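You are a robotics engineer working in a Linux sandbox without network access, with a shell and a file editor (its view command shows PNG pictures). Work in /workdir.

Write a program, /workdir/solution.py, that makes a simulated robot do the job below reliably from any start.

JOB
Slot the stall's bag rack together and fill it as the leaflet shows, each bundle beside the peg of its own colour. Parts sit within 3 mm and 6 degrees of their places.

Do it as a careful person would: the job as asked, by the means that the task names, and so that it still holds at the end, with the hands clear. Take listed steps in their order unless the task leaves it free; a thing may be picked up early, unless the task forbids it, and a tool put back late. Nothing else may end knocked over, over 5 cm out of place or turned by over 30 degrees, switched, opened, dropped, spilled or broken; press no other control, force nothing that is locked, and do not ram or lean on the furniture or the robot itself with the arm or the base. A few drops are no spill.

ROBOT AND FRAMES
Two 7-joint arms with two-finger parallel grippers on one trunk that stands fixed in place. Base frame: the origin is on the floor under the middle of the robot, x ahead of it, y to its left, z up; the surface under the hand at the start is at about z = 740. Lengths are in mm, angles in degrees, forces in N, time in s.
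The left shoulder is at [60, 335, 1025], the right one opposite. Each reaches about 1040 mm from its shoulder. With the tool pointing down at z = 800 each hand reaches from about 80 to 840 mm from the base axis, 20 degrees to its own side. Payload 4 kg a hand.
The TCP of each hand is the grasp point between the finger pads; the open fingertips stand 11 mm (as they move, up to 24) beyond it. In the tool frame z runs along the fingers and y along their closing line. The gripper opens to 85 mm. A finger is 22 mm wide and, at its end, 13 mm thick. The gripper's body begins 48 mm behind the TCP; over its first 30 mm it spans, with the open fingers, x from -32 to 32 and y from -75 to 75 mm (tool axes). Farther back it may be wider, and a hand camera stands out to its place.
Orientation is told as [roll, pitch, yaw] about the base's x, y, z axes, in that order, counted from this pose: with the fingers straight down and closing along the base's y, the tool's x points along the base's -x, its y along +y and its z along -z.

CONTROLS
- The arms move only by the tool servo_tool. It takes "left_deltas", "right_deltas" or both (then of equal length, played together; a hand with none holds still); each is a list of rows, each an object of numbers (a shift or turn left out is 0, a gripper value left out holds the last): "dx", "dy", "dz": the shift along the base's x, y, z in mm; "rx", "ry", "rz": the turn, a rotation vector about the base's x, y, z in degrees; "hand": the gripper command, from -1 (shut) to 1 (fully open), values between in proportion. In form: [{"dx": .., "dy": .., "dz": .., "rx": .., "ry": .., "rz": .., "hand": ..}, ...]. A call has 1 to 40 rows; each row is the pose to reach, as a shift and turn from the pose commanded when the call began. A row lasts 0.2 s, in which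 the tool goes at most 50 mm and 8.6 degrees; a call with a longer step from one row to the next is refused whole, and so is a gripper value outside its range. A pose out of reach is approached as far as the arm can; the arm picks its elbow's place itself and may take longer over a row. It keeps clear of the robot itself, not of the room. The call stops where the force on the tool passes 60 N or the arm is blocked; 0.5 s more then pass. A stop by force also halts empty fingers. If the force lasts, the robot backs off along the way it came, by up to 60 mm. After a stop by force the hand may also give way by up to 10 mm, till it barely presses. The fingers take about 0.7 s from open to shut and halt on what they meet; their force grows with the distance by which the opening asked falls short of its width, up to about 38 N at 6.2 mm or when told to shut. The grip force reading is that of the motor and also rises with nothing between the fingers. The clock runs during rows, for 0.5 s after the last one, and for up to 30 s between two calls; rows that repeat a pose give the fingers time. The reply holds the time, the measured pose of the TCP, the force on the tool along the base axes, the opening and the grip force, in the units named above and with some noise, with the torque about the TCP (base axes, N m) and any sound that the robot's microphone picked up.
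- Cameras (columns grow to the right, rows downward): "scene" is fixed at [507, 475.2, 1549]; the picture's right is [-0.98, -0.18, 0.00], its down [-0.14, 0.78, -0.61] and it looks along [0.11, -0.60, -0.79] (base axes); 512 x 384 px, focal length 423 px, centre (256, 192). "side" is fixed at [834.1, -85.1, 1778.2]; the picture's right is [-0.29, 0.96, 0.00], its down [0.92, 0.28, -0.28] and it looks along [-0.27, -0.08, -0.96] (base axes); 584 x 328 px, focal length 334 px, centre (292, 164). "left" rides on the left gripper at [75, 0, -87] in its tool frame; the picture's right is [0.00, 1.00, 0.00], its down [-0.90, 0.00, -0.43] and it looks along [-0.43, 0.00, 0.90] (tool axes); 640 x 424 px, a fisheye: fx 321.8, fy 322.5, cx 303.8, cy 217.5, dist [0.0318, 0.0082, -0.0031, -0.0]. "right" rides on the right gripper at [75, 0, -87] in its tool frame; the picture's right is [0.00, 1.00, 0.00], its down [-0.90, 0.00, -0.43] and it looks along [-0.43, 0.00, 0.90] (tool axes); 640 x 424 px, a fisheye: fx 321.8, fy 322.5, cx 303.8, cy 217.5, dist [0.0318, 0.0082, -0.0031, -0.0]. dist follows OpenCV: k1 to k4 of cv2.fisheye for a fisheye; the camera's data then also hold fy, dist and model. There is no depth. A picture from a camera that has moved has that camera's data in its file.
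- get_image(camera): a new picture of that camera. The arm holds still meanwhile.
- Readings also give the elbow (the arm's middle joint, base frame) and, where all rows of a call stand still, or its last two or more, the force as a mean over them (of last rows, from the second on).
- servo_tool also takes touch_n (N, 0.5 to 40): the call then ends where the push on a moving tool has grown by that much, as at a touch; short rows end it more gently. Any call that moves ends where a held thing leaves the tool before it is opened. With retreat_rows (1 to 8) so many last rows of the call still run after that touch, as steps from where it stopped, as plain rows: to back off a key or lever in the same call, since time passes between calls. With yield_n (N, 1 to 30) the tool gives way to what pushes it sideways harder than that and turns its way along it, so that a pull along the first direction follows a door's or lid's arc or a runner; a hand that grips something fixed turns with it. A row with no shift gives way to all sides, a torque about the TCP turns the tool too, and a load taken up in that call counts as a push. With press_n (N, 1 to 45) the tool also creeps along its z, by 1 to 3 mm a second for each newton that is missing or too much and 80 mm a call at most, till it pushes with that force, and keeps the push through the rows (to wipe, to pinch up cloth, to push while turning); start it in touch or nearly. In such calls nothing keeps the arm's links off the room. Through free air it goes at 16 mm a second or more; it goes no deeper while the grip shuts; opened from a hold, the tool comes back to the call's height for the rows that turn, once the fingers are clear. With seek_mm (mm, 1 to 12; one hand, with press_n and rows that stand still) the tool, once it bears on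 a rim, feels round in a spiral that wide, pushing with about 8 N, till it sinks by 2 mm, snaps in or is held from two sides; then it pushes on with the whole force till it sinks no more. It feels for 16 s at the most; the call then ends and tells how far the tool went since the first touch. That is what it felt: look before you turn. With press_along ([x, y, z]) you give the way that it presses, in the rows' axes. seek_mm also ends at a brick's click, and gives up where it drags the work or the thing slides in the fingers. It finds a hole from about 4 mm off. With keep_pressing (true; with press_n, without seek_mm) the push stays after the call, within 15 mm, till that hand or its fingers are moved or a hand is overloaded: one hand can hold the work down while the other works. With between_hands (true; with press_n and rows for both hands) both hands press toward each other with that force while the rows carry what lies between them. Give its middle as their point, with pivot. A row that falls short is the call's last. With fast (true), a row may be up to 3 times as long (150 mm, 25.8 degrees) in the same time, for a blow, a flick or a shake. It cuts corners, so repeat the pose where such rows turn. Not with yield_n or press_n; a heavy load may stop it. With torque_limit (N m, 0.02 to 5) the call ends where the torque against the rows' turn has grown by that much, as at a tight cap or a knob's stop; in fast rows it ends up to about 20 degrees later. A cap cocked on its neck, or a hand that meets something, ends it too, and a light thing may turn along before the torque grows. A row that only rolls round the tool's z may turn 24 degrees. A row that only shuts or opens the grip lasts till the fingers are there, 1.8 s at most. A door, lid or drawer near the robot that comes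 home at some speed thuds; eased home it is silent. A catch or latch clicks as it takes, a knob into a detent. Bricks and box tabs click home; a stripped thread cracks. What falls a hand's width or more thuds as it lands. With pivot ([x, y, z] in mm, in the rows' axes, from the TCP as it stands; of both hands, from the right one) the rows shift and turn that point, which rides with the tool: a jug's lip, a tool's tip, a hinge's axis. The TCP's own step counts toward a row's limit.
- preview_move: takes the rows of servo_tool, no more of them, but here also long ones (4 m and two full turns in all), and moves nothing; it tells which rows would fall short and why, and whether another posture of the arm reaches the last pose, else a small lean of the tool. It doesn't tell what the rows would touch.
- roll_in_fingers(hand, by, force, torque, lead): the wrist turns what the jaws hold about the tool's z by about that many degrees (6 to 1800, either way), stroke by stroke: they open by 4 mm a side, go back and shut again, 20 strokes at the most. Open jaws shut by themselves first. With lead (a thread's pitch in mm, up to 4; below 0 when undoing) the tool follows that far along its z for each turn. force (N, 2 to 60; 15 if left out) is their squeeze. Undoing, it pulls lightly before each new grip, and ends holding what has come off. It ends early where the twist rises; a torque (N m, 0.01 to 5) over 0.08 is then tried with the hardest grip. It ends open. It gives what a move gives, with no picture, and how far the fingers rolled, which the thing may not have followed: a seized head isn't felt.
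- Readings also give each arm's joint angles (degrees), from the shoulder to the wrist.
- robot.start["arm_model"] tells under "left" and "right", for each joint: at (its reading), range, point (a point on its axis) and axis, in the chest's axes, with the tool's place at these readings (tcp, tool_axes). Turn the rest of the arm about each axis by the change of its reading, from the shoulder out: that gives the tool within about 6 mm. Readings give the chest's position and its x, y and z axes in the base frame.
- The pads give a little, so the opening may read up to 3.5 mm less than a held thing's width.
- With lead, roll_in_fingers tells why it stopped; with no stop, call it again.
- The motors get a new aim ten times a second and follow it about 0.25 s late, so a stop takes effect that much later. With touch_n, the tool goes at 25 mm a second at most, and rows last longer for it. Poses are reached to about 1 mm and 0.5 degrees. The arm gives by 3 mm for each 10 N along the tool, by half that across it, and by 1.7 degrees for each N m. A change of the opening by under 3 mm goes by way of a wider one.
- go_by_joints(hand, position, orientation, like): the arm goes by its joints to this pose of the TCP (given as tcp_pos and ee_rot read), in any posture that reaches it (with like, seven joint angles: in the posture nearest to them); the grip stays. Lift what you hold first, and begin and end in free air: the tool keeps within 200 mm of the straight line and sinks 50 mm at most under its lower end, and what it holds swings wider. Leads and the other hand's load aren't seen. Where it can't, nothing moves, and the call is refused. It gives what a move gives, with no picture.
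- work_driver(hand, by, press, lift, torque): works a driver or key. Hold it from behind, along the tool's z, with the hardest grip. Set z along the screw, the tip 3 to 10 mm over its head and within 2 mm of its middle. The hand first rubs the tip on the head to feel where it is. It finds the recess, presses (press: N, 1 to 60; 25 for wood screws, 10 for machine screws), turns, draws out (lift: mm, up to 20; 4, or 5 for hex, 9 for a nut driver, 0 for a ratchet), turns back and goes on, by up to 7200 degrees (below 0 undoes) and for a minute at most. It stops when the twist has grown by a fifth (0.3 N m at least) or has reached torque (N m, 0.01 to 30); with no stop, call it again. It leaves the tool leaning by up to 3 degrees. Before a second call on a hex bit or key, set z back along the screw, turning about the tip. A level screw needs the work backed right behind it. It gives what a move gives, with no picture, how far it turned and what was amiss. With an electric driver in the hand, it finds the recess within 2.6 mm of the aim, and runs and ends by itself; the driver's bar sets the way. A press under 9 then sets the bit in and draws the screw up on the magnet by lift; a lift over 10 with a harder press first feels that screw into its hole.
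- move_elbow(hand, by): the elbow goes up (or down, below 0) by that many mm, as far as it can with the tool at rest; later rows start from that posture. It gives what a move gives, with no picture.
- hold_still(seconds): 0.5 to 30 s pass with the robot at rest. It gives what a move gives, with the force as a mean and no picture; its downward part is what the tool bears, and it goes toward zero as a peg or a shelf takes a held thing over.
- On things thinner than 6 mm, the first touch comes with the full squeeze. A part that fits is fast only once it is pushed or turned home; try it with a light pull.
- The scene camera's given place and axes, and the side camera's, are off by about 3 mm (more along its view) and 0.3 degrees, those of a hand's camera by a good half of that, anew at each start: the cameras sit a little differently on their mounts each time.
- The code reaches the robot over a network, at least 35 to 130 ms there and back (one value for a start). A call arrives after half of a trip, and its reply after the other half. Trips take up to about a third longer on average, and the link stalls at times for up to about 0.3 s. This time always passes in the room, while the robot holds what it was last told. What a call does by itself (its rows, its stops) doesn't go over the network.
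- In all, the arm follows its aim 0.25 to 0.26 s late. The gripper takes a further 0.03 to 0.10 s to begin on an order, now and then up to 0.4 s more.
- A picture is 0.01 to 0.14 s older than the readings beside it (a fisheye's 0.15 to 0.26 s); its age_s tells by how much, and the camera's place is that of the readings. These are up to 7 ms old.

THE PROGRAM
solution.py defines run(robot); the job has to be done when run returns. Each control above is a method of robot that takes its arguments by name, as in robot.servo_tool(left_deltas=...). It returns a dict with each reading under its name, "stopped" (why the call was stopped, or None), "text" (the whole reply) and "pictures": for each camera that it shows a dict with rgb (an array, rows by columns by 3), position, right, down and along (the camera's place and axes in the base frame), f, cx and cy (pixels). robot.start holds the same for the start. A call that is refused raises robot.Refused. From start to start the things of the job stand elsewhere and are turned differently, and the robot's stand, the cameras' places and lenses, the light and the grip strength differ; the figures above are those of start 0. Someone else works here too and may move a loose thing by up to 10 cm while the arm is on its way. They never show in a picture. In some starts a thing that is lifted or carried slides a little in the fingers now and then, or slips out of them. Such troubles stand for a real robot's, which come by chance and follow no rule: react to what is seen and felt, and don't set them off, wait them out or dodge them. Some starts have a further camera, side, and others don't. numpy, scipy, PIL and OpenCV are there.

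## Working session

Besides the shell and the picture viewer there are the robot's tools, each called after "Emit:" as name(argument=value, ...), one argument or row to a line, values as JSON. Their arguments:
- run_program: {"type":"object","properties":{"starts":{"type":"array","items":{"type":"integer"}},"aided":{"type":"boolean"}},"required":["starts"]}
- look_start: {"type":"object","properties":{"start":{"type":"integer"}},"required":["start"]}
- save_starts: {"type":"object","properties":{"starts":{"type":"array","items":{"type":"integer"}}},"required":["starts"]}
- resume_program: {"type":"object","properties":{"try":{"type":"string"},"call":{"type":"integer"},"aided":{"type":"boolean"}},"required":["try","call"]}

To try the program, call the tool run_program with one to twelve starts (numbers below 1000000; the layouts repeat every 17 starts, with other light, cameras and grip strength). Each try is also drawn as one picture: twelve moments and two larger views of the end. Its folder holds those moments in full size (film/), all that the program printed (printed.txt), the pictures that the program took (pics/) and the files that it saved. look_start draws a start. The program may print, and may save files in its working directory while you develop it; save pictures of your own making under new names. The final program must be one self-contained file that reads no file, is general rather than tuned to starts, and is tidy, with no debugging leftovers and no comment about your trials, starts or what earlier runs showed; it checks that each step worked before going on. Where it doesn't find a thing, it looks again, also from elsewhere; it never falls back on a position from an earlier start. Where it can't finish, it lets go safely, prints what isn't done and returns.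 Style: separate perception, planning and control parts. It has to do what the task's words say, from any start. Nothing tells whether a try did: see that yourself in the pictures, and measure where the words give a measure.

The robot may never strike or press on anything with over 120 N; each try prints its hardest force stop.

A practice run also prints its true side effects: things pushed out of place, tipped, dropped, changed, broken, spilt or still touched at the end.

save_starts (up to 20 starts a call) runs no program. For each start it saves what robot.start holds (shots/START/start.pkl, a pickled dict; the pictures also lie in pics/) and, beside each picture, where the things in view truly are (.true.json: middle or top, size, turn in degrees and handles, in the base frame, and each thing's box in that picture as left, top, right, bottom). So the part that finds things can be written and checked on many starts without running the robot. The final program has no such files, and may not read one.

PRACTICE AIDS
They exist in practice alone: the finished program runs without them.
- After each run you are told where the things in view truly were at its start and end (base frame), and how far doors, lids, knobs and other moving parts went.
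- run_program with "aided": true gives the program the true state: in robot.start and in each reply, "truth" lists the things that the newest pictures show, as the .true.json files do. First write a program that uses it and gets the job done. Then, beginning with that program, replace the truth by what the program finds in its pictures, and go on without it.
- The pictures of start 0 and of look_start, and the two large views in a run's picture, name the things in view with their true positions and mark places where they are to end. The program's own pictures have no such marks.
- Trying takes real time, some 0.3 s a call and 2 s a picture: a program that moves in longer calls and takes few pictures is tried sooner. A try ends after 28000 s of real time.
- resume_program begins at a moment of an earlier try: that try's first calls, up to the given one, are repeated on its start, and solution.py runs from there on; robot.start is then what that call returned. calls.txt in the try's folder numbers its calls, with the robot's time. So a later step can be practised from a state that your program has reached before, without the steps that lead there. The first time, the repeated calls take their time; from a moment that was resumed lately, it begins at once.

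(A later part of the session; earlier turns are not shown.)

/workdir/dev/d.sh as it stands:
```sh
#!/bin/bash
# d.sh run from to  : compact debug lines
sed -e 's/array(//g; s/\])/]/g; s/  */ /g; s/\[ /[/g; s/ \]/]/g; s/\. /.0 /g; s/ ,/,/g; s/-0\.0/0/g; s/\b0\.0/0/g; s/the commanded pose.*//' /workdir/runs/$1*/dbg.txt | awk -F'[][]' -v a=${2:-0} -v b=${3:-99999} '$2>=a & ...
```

```bash
cd /workdir/dev; W=170 ./d.sh 024_start150 | awk '/MOVE post/{f=1} f' | head -150
```

```text
[541] MOVE post right pick ('rack', [-60.0, 132.0, 56.0], (0, np.float64(0))) pad [0 0 42.] [0 0 -1.] 1 t 1220.9
[543] confirm post (0.87, 53, [-0.9, -1.4, 0, 0, -0.3, 0.5])
[546] width 16.0
[554] register [(0.85, 252, [-0.3, -0.2, 1.2, 0.2]), (0.87, 379, [1.7, -1.4, 2.0, -0.1])]
[554] in hand post 95 (0.65, [-0.1, -0.1, -0.1]) (0.75, [2.7, -8.1, -0.7]) 
[554] change [-0.5 -0.7 -1.4 0.1 -0.1 -0.1]
[557] register [(0.89, 247, [-0.3, -0.3, 0.7, -0.1]), (0.87, 378, [2.0, -1.3, 1.1, -0.3])]
[557] in hand post 82 (0.73, [0, -0.1, -0.1]) (0.79, [0.1, -6.9, -2.2]) 
[557] change [-0.2 -0.1 -0.9 0.1 -0.1 0.1]
[558] servo right [-0.3 0.9 -6.4 -0.2 0 -0.2] [-0.1 -0.7 0.3] stopped in row 3 (right hand): the force on the tool changed by as much as was asked; the 
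[559] servo right [-0.4 0.8 -38.4 -0.2 0 -0.2] [-0.4 0.1 0.7] stopped in row 4 (right hand): the force on the tool changed by as much as was asked; the 
[559] short 26.4 [-0.3 -0.9 26.4]
[560] servo right [5.9 -2.1 14.9 -0.8 -0.2 -0.] [-0.2 -1.0 0.9] stopped in row 3 (right hand): it sank and bears again, or is held from two sides; the com
[560] sought 11.5 [5.6 1.2 11.5]
[560] short 11.5 [5.6 1.2 11.5]
[561] sought 11.4 [2.9 2.7 11.4]
[562] servo right [1.8 -0.8 7.9 0.2 -0.2 -0.7] [0.5 -2.3 -1.2] 
[565] register [(0.88, 266, [1.7, 1.5, -0.8, -0.2]), (0.88, 378, [2.1, -1.0, 0.5, -0.2])]
[565] in hand post 82 (0.68, [0.5, -0.6, 0.]) (0.73, [0.8, -14.1, 2.4]) 
[565] change [2.3 2.2 0.2 0.1 0 0.3]
[566] servo right [-0.4 -2.1 -6.4 0.6 -0.1 -0.1] [-0.3 0.1 -0.3] stopped in row 5 (right hand): the force on the tool changed by as much as was asked; the 
[567] servo right [-0.6 -2.4 -38.4 0.6 -0.1 -0.1] [0.4 -1.0 -0.7] stopped in row 4 (right hand): the force on the tool changed by as much as was asked; the 
[567] short 26.4 [-0.5 2.2 26.4]
[568] sought 26.0 [-2.6 5.0 26.]
[572] register [(0.87, 263, [-0.8, -0.8, 2.0, 0.1]), (0.88, 379, [0.6, -2.4, 1.1, -0.])]
[572] in hand post 102 (0.67, [0.1, -0.1, 0.]) (0.74, [1.6, -11.6, 0.1]) 
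[572] change [-0.8 -0.9 -2.1 0.1 0 -0.1]
[575] register [(0.91, 252, [-0.5, -0.2, -0.4, -0.]), (0.87, 378, [1.2, -1.9, -0.3, -0.1])]
[575] in hand post 87 (0.7, [0.4, -0.3, 0.1]) (0.72, [2.9, -8.6, -1.3]) 
[575] change [0.2 -0.4 0.1 0 0.1 0.1]
[577] servo right [0.1 -0.1 -35.4 0 -0.1 -0.3] [-0.5 0.5 0.7] stopped in row 4 (right hand): the force on the tool changed by as much as was asked; the 
[577] short 23.4 [0.1 -0.2 23.4]
[578] sought 24.2 [-0.5 1.7 24.2]
[579] servo right [-0.6 -1.2 7.0 -0.2 0.2 -0.1] [0.7 -2.7 2.3] 
[582] register [(0.86, 278, [0.3, 1.3, -1.2, -0.1]), (0.88, 379, [1.7, -1.7, -0.1, -0.1])]
[582] in hand post 109 (0.72, [-0.2, 0.1, -0.]) (0.77, [1.4, -10.1, 1.2]) 
[582] change [1.3 0.8 1.2 0.1 0 0.2]
[585] register [(0.9, 247, [-0.7, -1.4, -0.3, 0.1]), (0.87, 378, [1.5, -2.8, 0.8, 0.1])]
[585] in hand post 86 (0.74, [-0.1, -0.1, -0.1]) (0.75, [-0.1, -11.3, -0.2]) 
[585] change [-1.4 -0.8 0.2 0.1 -0.1 -0.]
[586] servo right [0.4 -0.2 -5.0 0.2 0.1 0.2] [0.5 -0.8 0.1] stopped in row 5 (right hand): the force on the tool changed by as much as was asked; the 
[587] servo right [0.3 -0.5 -37.0 0.2 0.1 0.3] [-0.9 0.1 0.2] stopped in row 4 (right hand): the force on the tool changed by as much as was asked; the 
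[587] short 25.0 [0.4 0.2 25.]
[588] servo right [2.0 3.3 14.4 0.9 0.5 -0.1] [0.4 0.7 0.9] stopped in row 3 (right hand): it sank and bears again, or is held from two sides; the com
[588] sought 10.6 [2.3 -3.0 10.6]
[588] short 10.6 [2.3 -3.0 10.6]
[589] sought 10.9 [0.4 -1.8 10.9]
[590] servo right [-0.5 -0.2 8.1 -0.4 0.2 -0.5] [1.0 -2.8 -2.7] 
[590] Setback: the post does not go in
[592] examine post 0 (0.78, 59, [-4.7, 0.7, 10.9, -0.1, 0.4, -0.])
[592] way round [2.3 -10.4 0 -0.3]
[592] MOVE post right ('bar', [130.0, 0, 56.0], (0, np.float64(0))) pad [0 -6.0 54.] [0 0 -1.] 0 t 1382.6
[597] register [(0.94, 51, [3.9, -1.0, 0, -0.1]), (0.82, 136, [2.0, -1.8, 0.5, -0.2])]
[597] in hand post 126 (0.39, [-0.7, 1.1, -0.]) (0.78, [-5.1, 0.7, 0.8]) SLID
[597] change [-2.0 1.5 0.7 0 0.8 0.1]
[600] register [(0.89, 64, [-0.8, 0, 1.1, -0.]), (0.85, 123, [-3.3, -0.4, 0.6, -0.3])]
[600] in hand post 112 (0.71, [0, 0.2, 0.]) (0.76, [1.0, 0.3, 1.]) 
[600] change [-0.9 0.1 -0.9 0 0 -0.]
[602] servo right [0.8 -0.9 -12.7 0.1 -0.1 -0.1] [0.3 -0.1 0.4] stopped in row 10 (right hand): the force on the tool changed by as much as was asked; the
[602] short 0.7 [0.8 0.9 0.7]
[604] register [(0.96, 46, [0.8, 1.6, -0.1, 0.]), (0.86, 123, [-3.3, -0.3, 0.5, -0.2])]
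[604] in hand post 89 (0.71, [0.1, 0.2, -0.1]) (0.69, [-1.4, -4.6, -0.3]) 
[604] home True [-0.5 0.1 1.0 0 -0.1 0.]
[605] servo right [0 -0.2 -15.0 0 -0.1 0.] [-0.8 -0.8 0.2] stopped in row 5 (right hand): the force on the tool changed by as much as was asked; the 
[609] register [(0.78, 177, [-4.3, 0, -0.5, -0.1]), (0.87, 199, [-4.0, -1.9, 0.4, -0.3])]
[609] verify post 0.82 127 [-0.2 -0.1 -0.6 0.5 -0.1 -0.2]
[632] confirm post (0.66, 278, [0.5, 1.2, 0.3, -0.1, -0.2, 1.3])
[632] confirm post (0.73, 291, [-0.5, -0.3, -0.2, -0.1, 0.3, -0.])
[632] confirm sign (0.76, 492, [0.6, 0.7, 1.0, 0.1, 0.1, 0.3])
[632] band 1.0
[632] confirm red bundle (0.6, 581, [0.2, 0.6, -0.9, -0.1, 0, 0.3])
[632] band 1.0
[632] confirm green bundle (0.63, 722, [0.1, 1.6, -1.1, -0.1, 0.1, 0.5])
[632] band 1.0
[632] confirm purple bundle (0.66, 514, [0.4, 0.4, -0.9, 0, -0.1, 0.1])
[632] band 1.0
[632] confirm orange bundle (0.62, 622, [0.2, 1.0, -0.6, 0.1, -0.2, 0.3])
[632] missing [] ['table', 'rack', 'leaflet', 'bar', 'stand']
[632] MOVE post right pick ('rack', [-60.0, 132.0, 56.0], (0, np.float64(0))) pad [0 0 42.] [0 0 -1.] 1 t 1449.3
[634] confirm post (0.85, 52, [-1.5, -1.5, -0.1, 0, 0.1, -0.5])
[637] width 15.9
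[644] register [(0.91, 258, [-1.8, 1.5, -0.1, 0.1]), (0.9, 309, [0.5, -0.8, 0.4, -0.2])]
[644] in hand post 112 (0.62, [0., -0., 0.]) (0.73, [5.1, -8.6, -2.1]) SLID
[644] change [8.8 -2.0 -8.2 0 -2.1 -0.1]
[647] register [(0.88, 272, [0.6, 0.2, -0.1, -0.]), (0.88, 309, [2.4, -2.2, 0.5, -0.3])]
[647] in hand post 131 (0.72, [0.3, -0.4, -0.1]) (0.79, [-1.3, -4.5, 7.]) 
[647] change [0.6 0.6 -0.3 -0.1 -0.1 0.]
[650] register [(0.9, 225, [0.7, -1.6, 0.4, -0.]), (0.88, 309, [1.8, -2.4, 0.6, -0.3])]
[650] in hand post 115 (0.69, [-0.1, 0.2, 0.1]) (0.75, [-3.6, -0.4, -0.5]) 
[650] change [-1.7 0.7 0 0 0.1 0.1]
[652] servo right [-1.4 -0.7 -30.0 -0.3 0 -0.1] [0 0.4 0.9] stopped in row 4 (right hand): the force on the tool changed by as much as was asked; the 
[652] short 18.1 [-0.3 0.8 18.1]
[653] sought 15.7 [-0.2 1.5 15.7]
[653] short 15.7 [-0.2 1.5 15.7]
[654] sought 15.6 [-1.6 4.1 15.6]
[655] servo right [-1.3 -1.6 6.5 0.6 -0.1 -1.] [0.4 -0.1 0.] 
[658] register [(0.89, 227, [0.2, -0.5, 1.5, -0.1]), (0.88, 309, [1.1, -0.8, 0.3, -0.2])]
[658] in hand post 116 (0.63, [-0.2, -1.0, 0.1]) (0.7, [-0.8, -4.6, 6.1]) 
[658] change [-0.8 0.5 -2.6 0 0.1 0.1]
[660] servo right [-1.0 -0.3 -25.1 0.2 -0.4 -0.4] [-0.4 0.1 0.] stopped in row 5 (right hand): the force on the tool changed by as much as was asked; the 
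[660] short 13.1 [-0.1 0.4 13.1]
[661] sought 12.2 [-0.3 1.3 12.2]
[662] servo right [-0.8 -2.9 8.0 0.4 -0.2 -0.7] [0.1 -0.8 -0.1] 
[665] register [(0.87, 278, [-0.6, 1.6, -1.7, 0.3]), (0.89, 309, [0.8, -0.6, -1.0, -0.1])]
[665] in hand post 133 (0.74, [-0.3, 0.7, -0.1]) (0.78, [-1.4, 1.1, -3.1]) 
[665] change [1.2 -1.0 2.4 0.1 -0.1 -0.3]
[668] register [(0.89, 228, [0.4, -1.1, -0.3, 0.]), (0.89, 309, [1.4, -1.9, 0.5, -0.4])]
[668] in hand post 117 (0.75, [0.1, 0, 0.1]) (0.75, [-3.6, -1.4, 0.7]) 
[668] change [-1.1 0.4 0.3 0 0.1 -0.]
[670] servo right [-1.1 0.4 -27.5 0 0.2 0.] [-1.0 0 0.2] stopped in row 5 (right hand): the force on the tool changed by as much as was asked; the 
[670] short 15.5 [-0.1 -0.4 15.5]
[671] sought 14.8 [-1.8 0.2 14.8]
[672] servo right [-2.7 -0.4 7.5 0.3 -0.6 -0.9] [-0.2 -0.2 -0.8] 
[675] register [(0.87, 267, [-0.7, 0.5, -0.4, -0.1]), (0.89, 309, [1.0, -0.7, 0.7, -0.4])]
[675] in hand post 132 (0.73, [0, 0.4, -0.2]) (0.8, [-5.0, -0.9, 0.5]) 
[675] change [0.9 -0.5 0.9 0.1 -0.2 0.1]
[678] register [(0.9, 228, [1.0, -1.0, 0.4, 0.1]), (0.9, 308, [1.7, -1.2, 1.0, -0.4])]
[678] in hand post 116 (0.7, [-0.1, 0.1, 0.]) (0.66, [-3.6, 1.7, -1.4]) 
[678] change [-1.2 0.7 -0.3 0 0 -0.1]
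[680] servo right [-0.8 -1.2 -27.4 0.2 0.1 0.2] [-0.3 -0.4 -0.2] stopped in row 5 (right hand): the force on the tool changed by as much as was asked; the 
[680] short 15.4 [0.3 1.2 15.4]
[681] sought 14.2 [-0.8 2.4 14.2]
[682] servo right [-0.3 -1.9 6.1 0.4 -0.2 -0.4] [0.4 0.5 0.3] 
[682] Setback: the post does not go in
[686] examine post 0 (0.81, 88, [-0.2, 4.1, 0.7, 0.3, -0.3, -0.])
[686] way round [-3.2 -10.3 -1.5 -1.5]
[686] MOVE post left pick offer ('rack', [-60.0, 132.0, 56.0], (0, np.float64(0))) pad [0 0 42.] [0 0 -1.] 22 t 1636.1
[693] in hand post 71 (0.72, [0, -0.1, -0.1]) (0.72, [0.5, -1.1, -0.7]) 
[696] taken 16.1 [-0.8 1.0 0.6 0 -0.2 -0.] [-0.5 0.1 0.4]
[705] register [(0.88, 280, [0.4, 1.5, 2.0, -0.]), (0.94, 547, [0.2, -0.8, -1.4, -0.])]
[705] in hand post 104 (0.69, [-0.3, -1.0, 0.]) (0.71, [-0.2, -1.3, -0.1]) 
[705] change [1.2 0.6 -3.0 0 0 0.]
[708] register [(0.91, 254, [-0.6, 0.6, -0.4, -0.1]), (0.93, 546, [-0.2, -2.2, -3.2, -0.])]
[708] in hand post 90 (0.74, [-0.4, 0.4, 0.1]) (0.73, [-0.4, 0.5, 0.1]) 
[708] change [0.3 -0.5 0.8 -0.1 0.1 0.2]
[710] servo left [-1.3 0.7 -25.8 0 0.2 -0.3] [-1.4 0.4 0.2] stopped in row 5 (left hand): the force on the tool changed by as much as was asked; the c
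[710] short 13.8 [-1.2 -0.6 13.8]
[711] servo left [-1.3 0.4 13.0 0.2 0.9 1.] [2.2 2.0 8.1] 
[711] sought 0.8 [-2.5 -1.0 0.8]
[711] short 0.8 [-2.5 -1.0 0.8]
[713] register [(0.89, 201, [0.3, -2.0, 0.3, 0.]), (0.94, 545, [0.5, -2.7, -2.9, 0.1])]
[713] in hand post 63 (0.78, [0.2, -0.2, 0.1]) (0.74, [1.7, 0, 1.2]) 
[713] home True [-0.4 -0.4 0.4 -1.1 -0.2 -0.7]
[714] servo left [0.4 -0.2 -15.0 0 -0.2 -1.] [0.2 0.1 1.9] stopped in row 5 (left hand): the force on the tool changed by as much as was asked; the c
[718] register [(0.86, 235, [-0.1, 0.7, -0.1, -0.1]), (0.93, 546, [0.2, -0.8, -3.1, 0.1])]
[718] verify post 0.78 129 [0.2 0.9 0.1 0 0 0.3]
[742] confirm post (0.75, 93, [-1.2, 0, -0.2, -0.1, 0.3, 0.])
[742] confirm post (0.82, 328, [0.4, 0.4, 0.3, -0.6, 0.1, 1.])
[742] confirm sign (0.69, 527, [-0.1, -0.6, -0.2, -0.2, 0, 0.1])
[742] band 1.0
```

```bash
cd /workdir; cat src/60_control.py; cat src/45_observe.py
```

```text
# ======================================================================================================
# Control
# ======================================================================================================

class Setback(Exception):
    """A step did not work out; the job plans anew."""


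class Lost(Setback):
    """Something is not where it was thought to be; the job looks over the table before it plans anew."""


class Hand:
    """One hand: its readings, its camera, what it holds and its basic moves."""

    def __init__(self, robot, side):
        self.robot, self.side, self.readings = robot, side, robot.start
        self.arm = Arm(side, robot.start['arm_model'][side], np.array(robot.start['chest position']))
        self.mount = CAMERA_MOUNT
        self.other = None
        self.part = None
        self.grip = np.eye(4)         # the held part's pose in the tool frame
        self.span = 0.0               # the held part's width between the pads
        self.pose = self.measured()   # the tool's pose, as a blend of what was commanded and what was read
        self.gain = 1.0               # the share of the last reading in that blend

    def reading(self, name):
        return np.array(self.readings[f'{self.side}_{name}'], float)

    def measured(self):
        roll, pitch, yaw = self.reading('ee_rot')
        return shift(*self.reading('tcp_pos')) @ turn(Z, yaw) @ turn(Y, pitch) @ turn(X, roll) @ DOWN

    @property
    def width(self):
        return float(self.reading('width'))

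    @property
    def spin(self):
        return -self.arm.sign * self.reading('joint angles')[6]

    def holds(self, span, spare=np.inf):
        """Whether the opening fits something of this width between the pads."""
        return span > 0 and -min(3.5, 0.6 * span) < self.width - span < spare

    def take(self, part, grasp, span, pose):
        """Note that the pads have closed on a part, which they square up, from a pose in which it was last seen."""
        grip = inv(grasp)
        self.part, self.span = part, span
        self.grip = grip @ twist(sliding_freedoms(grip) * untwist(grasp @ inv(self.pose) @ pose))
        part.place, part.seat, part.held = None, None, True

    def load(self):
        """The held part in the tool frame."""
        return self.part.shape.boxes.at(self.grip) if self.part else Boxes()

    def body(self, width=None):
        return gripper_boxes(width or self.width) + self.load()

    def boxes(self):
        """The room that the hand and its arm take up."""
        elbow, wrist = self.reading('elbow'), apply(self.pose, -self.arm.hand * Z)
        return (gripper_boxes(self.width).at(self.pose) + Boxes.bar(wrist, elbow, 45)
                + Boxes.bar(elbow, self.arm.shoulder, 50))

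    def shot_of(self, picture):
        return Shot(picture, self.boxes().grown(1.0) + self.other.boxes(), self.pose @ self.mount)

    def look(self):
        return self.shot_of(self.robot.get_image(camera=self.side)['pictures'][self.side])

    def servo(self, poses, opening=None, **options):
        """Play poses as the rows of one call; tells whether the hand got to the last of them."""
        start, rows = self.pose, []
        for pose in poses:
            six = np.r_[place_of(pose) - place_of(start), untwist(pose @ inv(start))[3:]]
            rows.append(dict(zip(('dx', 'dy', 'dz', 'rx', 'ry', 'rz'), np.round(six, 3).tolist())))
            if opening is not None:
                rows[-1]['hand'] = float(np.clip(opening / 42.5 - 1, -1, 1))
        self.readings = self.other.readings = self.robot.servo_tool(**{f'{self.side}_deltas': rows}, **options)
        missed = untwist(inv(poses[-1]) @ self.measured())
        if self.readings['stopped'] or length(missed[:3]) > 5: print('   servo', self.side, missed.round(1), self.reading('wrist_force'), (self.readings['stopped'] or '')[:90])  # DBG
        free = not self.readings['stopped'] and 'press_n' not in options
        arrived = free and length(missed[:3]) < 7 and length(missed[3:]) < 3
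        doubt = self.gain + 0.05 + 1.7 * min(distance(start, poses[-1]) / 80, 1)
        self.gain = doubt / (doubt + 1) if arrived else 1.0
        self.pose = poses[-1] @ twist(self.gain * missed)
        return arrived

    @property
    def wound_up(self):
        """Whether the shoulder is turned the other way round, where its first joint soon runs out of range."""
        first, second = self.reading('joint angles')[:2]
        return abs(first) > 95 or second < -30

    def swing_to(self, goal):
        """Go to a pose by the joints, and take the usual posture there."""
        self.readings = self.other.readings = self.robot.go_by_joints(
            hand=self.side, position=place_of(goal).tolist(), like=[-15, 15, 0, 95, 0, 70, 0],
            orientation=Rotation.from_matrix((goal @ DOWN)[:3, :3]).as_euler('xyz', degrees=True).tolist())
        self.pose, self.gain = self.measured(), 1.0
        print('   unwound', self.side, self.reading('joint angles'), self.readings['stopped'])  # DBG

    def follow(self, legs, opening=None, mm=40.0, degrees=7.0, **options):
        """Follow finely sampled paths one after the other, coming to rest between them."""
        rows, last = [], self.pose
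        for leg in legs:
            if distance(last, leg[-1]) > 0.05 or turned_between(np.array([last, *leg])).sum() > 0.05:
                rows += [*resample(np.array([last, *leg]), mm, degrees), leg[-1]]
                last = leg[-1]
        rows = np.array([*rows, last])
        turned = turned_between(np.array([self.pose, *rows])).cumsum()
        calls = np.maximum(np.arange(len(rows)) // 40, 0) if turned[-1] < 150 else (turned // 140).astype(int)
        parts = [piece for call in np.unique(calls)
                 for piece in np.array_split(rows[calls == call], (np.sum(calls == call) + 39) // 40)]
        return all(self.servo(piece, opening, **options) for piece in parts)

    def glide(self, goal, **options):
        """Go straight to a pose nearby."""
        return self.follow([self.arm.pulled_in(line(self.pose, goal))], **options)

    def feel(self, goal, force, mm=5.0):
        """Go straight to a pose, gently, unless something pushes back with this force."""
        return self.glide(goal, mm=mm, degrees=2.0, touch_n=force)

    def rise(self, by, force=15.0):
        return self.feel(shift(z=by) @ self.pose, force)

    def advance(self, by, force=15.0, mm=5.0):
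        """Go along the fingers, or back if by is negative."""
        return self.feel(self.pose @ shift(z=by), force, mm)

    def seek(self, radius):
        """Feel round on a rim for the way in, and push down."""
        self.servo([self.pose] * 3, press_n=11.0, press_along=[0, 0, -1], seek_mm=radius)

    def open(self, width):
        self.servo([self.pose] * 2, width)

    def shut(self):
        self.open(0.0)


class Observer:
    """Keeps the scene in step with what the pictures show."""

    def __init__(self, scene):
        self.scene = scene

    def refit(self, name, shots, spans=(6.0,), support=0.3):
        """Fit a fixture near its known pose; tells whether it is there."""
        scene = self.scene
        model, blockers = scene.model(name), scene.boxes([name, *scene.fast(name)])
        if match := best_of([settle(model, scene.frames[name], shots, blockers, span) for span in spans], support, 40):
            scene.frames[name] = match.pose
        return match is not None

    def find_rack(self, shots):
        """Look for the base, and for the leaflet behind it; tells whether the base's place is known."""
        frames = self.scene.frames
        if not ('rack' in frames and self.refit('rack', shots, (6.0, 16.0), 0.6)) and (match := find_base(shots, WORKSPACE)):
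            frames['rack'] = match.pose
        if 'rack' in frames and 'leaflet' not in frames and (match := find_leaflet(shots, frames['rack'])):
            frames['leaflet'] = match.pose
        return 'rack' in frames

    def tie(self, shots):
        """The shots with their cameras moved a little, so that they agree with all that is known of the table."""
        tied = []
        for shot in shots:
            model = assembly([(shape, inv(shot.pose) @ pose) for shape, pose in self.scene.things()])
            guess = sweep(model, shot.pose, [shot], (0, 0, 0, 0.6, 0.6, 0), (1, 1, 1, 0.2, 0.2, 1))
            match = fit(model, guess, [shot], np.array([1, 1, 1, 0.2, 0.2, 0.2]), reaches=(3, 2, 1.5), prior=shot.pose)
            tied.append(shot.moved(shot.pose @ inv(match.pose)) if match.holds(0.4, 60) else shot)
        return tied

    def recheck(self, shots):
        """See which of the loose things are still in their places."""
        scene = self.scene
        for name in ('bar', 'stand'):
            if name in scene.frames and not self.refit(name, shots, (6.0, 16.0)):
                scene.forget(name)
        loose = [part for part in scene.parts if part.place and (not part.seat or part.shape in (POST, SIGN))]
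        for part in [part for part in loose if not self.confirm(part, shots)]:
            scene.lose(part)

    def find_missing(self, shots):
        """Look for what has no place, standing as it would: the plates to the left of the rack, the bar to its right."""
        scene = self.scene
        x, y, _ = place_of(scene.middle())
        for part in scene.missing(BUNDLE):
            match = find_upright_bundle(part.colour, shots, WORKSPACE, scene.boxes())
            if match and (part.last is None or match.holds(0.6)):
                part.place = scene.place_at(part, match.pose)
        if 'bar' not in scene.frames and (match := find_bar(shots, (x - 280, x + 400, y - 560, y - 100), scene.boxes())):
            scene.frames['bar'] = match.pose
        if 'bar' in scene.frames:
            self.find_posts(shots)
        self.find_plates(shots, (x - 280, x + 300, y + 100, y + 460))
        for part in scene.missing(PEG):
            if (match := self.locate_fallen(part, shots)) and match.holds(0.65, 40):
                self.note(part, match.pose, shots)

    def locate_fallen(self, part, shots, least=15):
        """The best match for a part in any pose; None if less than the least evidence speaks for one."""
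        scene = self.scene
        if part.shape is PEG:
            return find_peg(part.colour, shots, WORKSPACE, scene.boxes(), scene.lookalikes(part), part.last is not None)
        underside = BASE, shift(z=-BASE_HEIGHT) @ scene.frames['rack']
        known, near = assembly([*scene.things([part]), underside]), None if part.last is None else place_of(part.last)
        return find_in_any_pose(part.shape, part.colour, shots, known, near, least)

    def find_fallen(self, part, shots, closer):
        """Look for a part in any pose, given closer shots of a likely spot."""
        match = self.locate_fallen(part, shots + closer, 60)
        if match and match.holds(0.58 if part.shape is PEG else 0.66, 40):
            self.note(part, match.pose, shots + closer)

    def note(self, part, pose, shots):
        """Give a part that has been found its place; it may even have dropped into its seat."""
        scene = self.scene
        part.place = scene.place_at(part, pose)
        for seat in scene.open_seats(part) if part in scene.due() else ():
            if distance(scene.pose(seat), pose) < 6 and (pose[2, 2] > 0.99 or part.shape is PEG):
                self.check_place(part, seat, shots, 0.6)

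    def find_posts(self, shots):
        scene = self.scene
        for place in scene.vacant([Place('bar', post_in_bar(np.eye(4), x), SOCKET_DEPTH) for x in BAR_POSTS]):
            for part in scene.missing(POST)[:1]:
                if settle(POST, scene.pose(place), shots, scene.boxes(), 4.0).holds(0.4 if part.last is None else 0.65):
                    part.place = place
                    self.refit('bar', shots)

    def find_plates(self, shots, area):
        scene, found = self.scene, []
        for shape in (SIDE, SIGN, WALL):
            stored = [scene.pose(part.place) for part in scene.plates() if part.place and not part.seat]
            yaws = yaw_of(stored[0]) + np.arange(-4.0, 5.0) if stored else np.arange(0, 180, 2.0)
            if parts := [part for part in scene.missing(shape) if part.last is None]:
                blockers = scene.boxes(['stand'])
                for part, match in zip(parts, find_stored_plates(shape, parts[0].colour, len(parts), shots, area,
                                                                 blockers, yaws)):
                    part.place = Place('table', match.pose)
                    found.append(part)
        if found and 'stand' not in scene.frames:
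            first = scene.pose(found[0].place)
            x, y, _ = apply(inv(first), [place_of(scene.pose(part.place)) for part in found]).T
            middle = apply(first, (np.median(x), (y.min() + y.max()) / 2, 0))
            scene.frames['stand'] = level(*middle[:2], TABLE, yaw_of(first))
            self.refit('stand', shots, (6.0, 24.0))
        for part in found:
            part.place = scene.place_at(part, scene.pose(part.place))

    def match_part(self, part, pose, shots, slack, span=5.0):
        """Fit a part that rests near a pose; span widens the search along its loose freedoms first."""
        blockers = self.scene.boxes([part])
        if part.shape is PEG:
            return match_peg(part.colour, pose, shots, slack, blockers, self.scene.lookalikes(part))
        spans = np.where(slack >= 2, span * np.array([1, 1, 1, 0.6, 0.6, 0.6]), 0.0)
        guess = sweep(part.shape, pose, shots, spans, np.maximum(spans / 6, 0.5), blockers)
        return best_of([fit(part.shape, guess, shots, slack, blockers, (3, 2, 1.5))], 0.4)

    def confirm(self, part, shots):
        """Refine the place of a part that should be at rest where it was last seen; tells whether it may be there."""
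        scene = self.scene
        pose, guesses, span = scene.pose(part.place), [np.eye(4)], 5.0
        if part.place.awry:
            slack, span = np.array([2, 2, 2, 1, 1, 1]), 3.0
        elif part.shape is PEG:
            slack = np.array([4, 4, 0.5, 0, 0, 0]) if abs(pose[2, 2]) > 0.95 else np.array([0.7, 4, 4, 15, 1, 0])
        elif part.shape is POST:
            slack = np.array([3, 3, 0.5, 0.5, 0.5, 1.5])
        elif part.shape is BUNDLE:
            slack = np.array([4, 3, 0.5, 0.3, 0.3, 2])
        else:
            slack, foot = np.array([4, 3, 0.5, 1.5, 0.3, 2]), shift(z=8 - part.shape.size[2] / 2)
            guesses += [foot @ turn(X, lean) @ inv(foot) for lean in (-10, -5, 5, 10) if len(shots) > 1]
        matches = [self.match_part(part, pose @ guess, shots, slack, span) for guess in guesses]
        match = best_of([match for match in matches if match], 0.55 if part.place.awry and len(shots) > 1 else 0.4)
        if part.shape is BUNDLE and not part.place.awry:               # its stripes make edges wherever it is slid to
            band = band_share(part.colour, match.pose if match else pose, shots, scene.boxes([part]))
            print('   band', band)  # DBG
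            if band is not None and (band < 0.7 or match is None):
                return band > 0.9
        print('   confirm', part, match and (round(match.support, 2), match.count, untwist(inv(pose) @ match.pose).round(1)))  # DBG
        if match and not part.seat:
            part.place = scene.place_at(part, match.pose)
        return match is not None or not (part.place.awry and len(shots) > 1 or self.in_sight(part, pose, shots))

    def in_sight(self, part, pose, shots):
        blockers = self.scene.boxes([part])
        if part.shape is PEG:
            view = PegView(part.colour, place_of(pose), shots, blockers.grown(1.0), self.scene.lookalikes(part))
            return view.silhouette(pose, False, 1.0).sum() > 40
        return any(len(edges_in_sight(part.shape, pose, shot, blockers))
                   > 0.35 * len(part.shape.edges(apply(inv(pose), shot.eye))) for shot in shots)

    def check_place(self, part, place, shots, support=0.4):
        """Measure a part at a place; it counts as seated only if it sits as it should. Tells whether it is there."""
        scene = self.scene
        meant = scene.pose(place)
        slack = (4, 4, 0.5, 0.2, 0.2, 1.9) if part.shape is BUNDLE else (3, 1.9, 1.9, 1.9, 1.9, 1.9)
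        match = self.match_part(part, meant, shots, np.array(slack))
        if match is None or match.support < support:
            return False
        if part.last is not None and part.shape in (SIDE, POST, SIGN):
            match.pose = match.pose @ way_round(part.shape, match.pose, shots, scene.boxes([part]), -3 if part.shape is POST else 5)
        error = untwist(inv(meant) @ match.pose)
        print('   verify', part, round(match.support, 2), match.count, error.round(1))  # DBG
        along = part.shape is BUNDLE and place.depth and part.nudges < 3 and abs(error[0]) > 1.2 and length(error[:2]) > 2.2
        if along or length(error[:3]) > {BUNDLE: 7.0, PEG: 4.5}.get(part.shape, 3.5) or length(error[3:]) > 5:
            part.place, part.seat = scene.place_at(part, match.pose), None
            print('OFF', part, error.round(1))  # DBG
        else:
            part.place = place
            part.seat = place if any(distance(scene.pose(seat), meant) < 1 for seat in seats_for(part)) else None
        return True

    def register(self, name, shots, held):
        """Tie shots to a fixture: the first one gives its pose, and the others' cameras are moved to agree.

        Returns the shots that can be used, or nothing if the first one shows that the fixture is not in its place.
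        """
        scene = self.scene
        model, frame, blockers = scene.model(name), scene.frames[name], scene.boxes([name, *scene.fast(name)]) + held
        matches = []
        for shot in shots:
            guess = sweep(model, frame, [shot], (4, 4, 0, 0, 0, 0.6), (0.8, 0.8, 1, 1, 1, 0.3), blockers)
            matches.append(fit(model, guess, [shot], np.array([3, 3, 1, 0.25, 0.25, 0.5]), blockers, (3, 2, 1.5)))
        print('   register', [(round(m.support, 2), m.count, untwist(inv(frame) @ m.pose)[[0, 1, 2, 5]].round(1)) for m in matches])  # DBG
        if matches[0].count < 25:
            return shots
        if not matches[0].holds(0.35):
            return []
        seen = matches[0].pose
        scene.frames[name] = level(*place_of(seen), yaw_of(seen))
        return [shot.moved(seen @ inv(match.pose)) for shot, match in zip(shots, matches) if match.holds(0.35, 25)]

    def examine(self, part, tool, grip, shots):
        """The pose in the tool frame of a part that may have swung between the pads, whichever way round it is held.

        Unless the pictures tell otherwise, the pads have squared it up.
        """
        shape, blockers = part.shape, self.scene.boxes([part])
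        if shape is not PEG:
            pads, across = shift(z=PAD_DEPTH), abs(grip[1, :3]).argmax()
            skew = swing(grip[:3, across] * np.sign(grip[1, across]), Y)
            starts = [pads @ turn(skew) @ inv(pads) @ grip] + [grip] * bool(length(skew) > 3)
            spans, grip, found = np.where(sliding_freedoms(grip), (12, 12, 12, 44, 44, 44), 0), starts[0], []
            for start in starts:
                guess = sweep(shape, tool @ start, shots, spans, (3, 3, 3, 2, 2, 2), blockers, place_of(inv(start) @ pads))
                found += zip(ways_round(shape, guess, shots, blockers), shape.flips)
            match, flip = max(found, key=lambda pair: pair[0].support)
            print('   examine', part, 0, (round(match.support, 2), match.count, untwist(inv(tool @ grip @ flip) @ match.pose).round(1)))  # DBG
            if match.holds(0.45, 30):
                pose = match.pose @ inv(flip)
                grip = inv(tool) @ pose @ way_round(shape, pose, shots, blockers, 1.5)
        if shape is BUNDLE and grip[2, 2] > 0:
            grip = grip @ turn(X, 180)
        return grip

    def in_hand(self, part, tool, grip, shots):
        """The held part's pose in the tool frame, or None if it can't be made out.

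        Between the pads it can only slide and pivot; it is taken to have done so only if that fits clearly better.
        """
        def slid_near(offsets, freedoms):
            guesses = [sweep(shape, pose @ shift(*offset), shots, freedoms * 8, np.ones(6), blockers, pads) for offset in offsets]
            return max((fit(shape, guess, shots, np.where(freedoms, 3.0, 0.25), blockers, (3, 2, 1.5)) for guess in guesses),
                       key=lambda match: match.support * (match.count > 0.6 * firm.count))

        shape, pose, blockers = part.shape, tool @ grip, self.scene.boxes([part])
        free, pads = sliding_freedoms(grip), apply(inv(grip), PAD_DEPTH * Z)
        firm = fit(shape, pose, shots, np.where(free, (0.8, 0.8, 0.8, 0.3, 0.3, 0.3), 0.25), blockers, (3, 2, 1.5))
        slid = slid_near(np.outer((0,) if shape is PEG else (0, 14, 28), free[:3] * -pose[2, :3]), free)
        if shape is PEG and angle(slid.pose[:3, 2], pose[:3, 2]) < 6.5:        # too little to tell on so short a thing
            slid = slid_near([0 * X], free & (np.arange(6) < 3))
        elif shape not in (PEG, POST) and slid.support < 0.65:
            offsets = np.arange(15, 80 if shape is BUNDLE else 35, 15)
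            far = slid_near(np.outer([*-offsets, *offsets], X * free[0]), free)
            slid = far if far.support > slid.support + 0.15 and far.count > 0.8 * firm.count else slid
        gain = slid.support - firm.support
        match = best_of([slid if gain > 0.1 and gain * firm.count > 8 else firm], 0.4)
        print('   in hand', part, firm.count, *[(round(m.support, 2), untwist(inv(pose) @ m.pose)[free].round(1)) for m in (firm, slid)], 'SLID' if match is slid else '')  # DBG
        return match and inv(tool) @ match.pose
```

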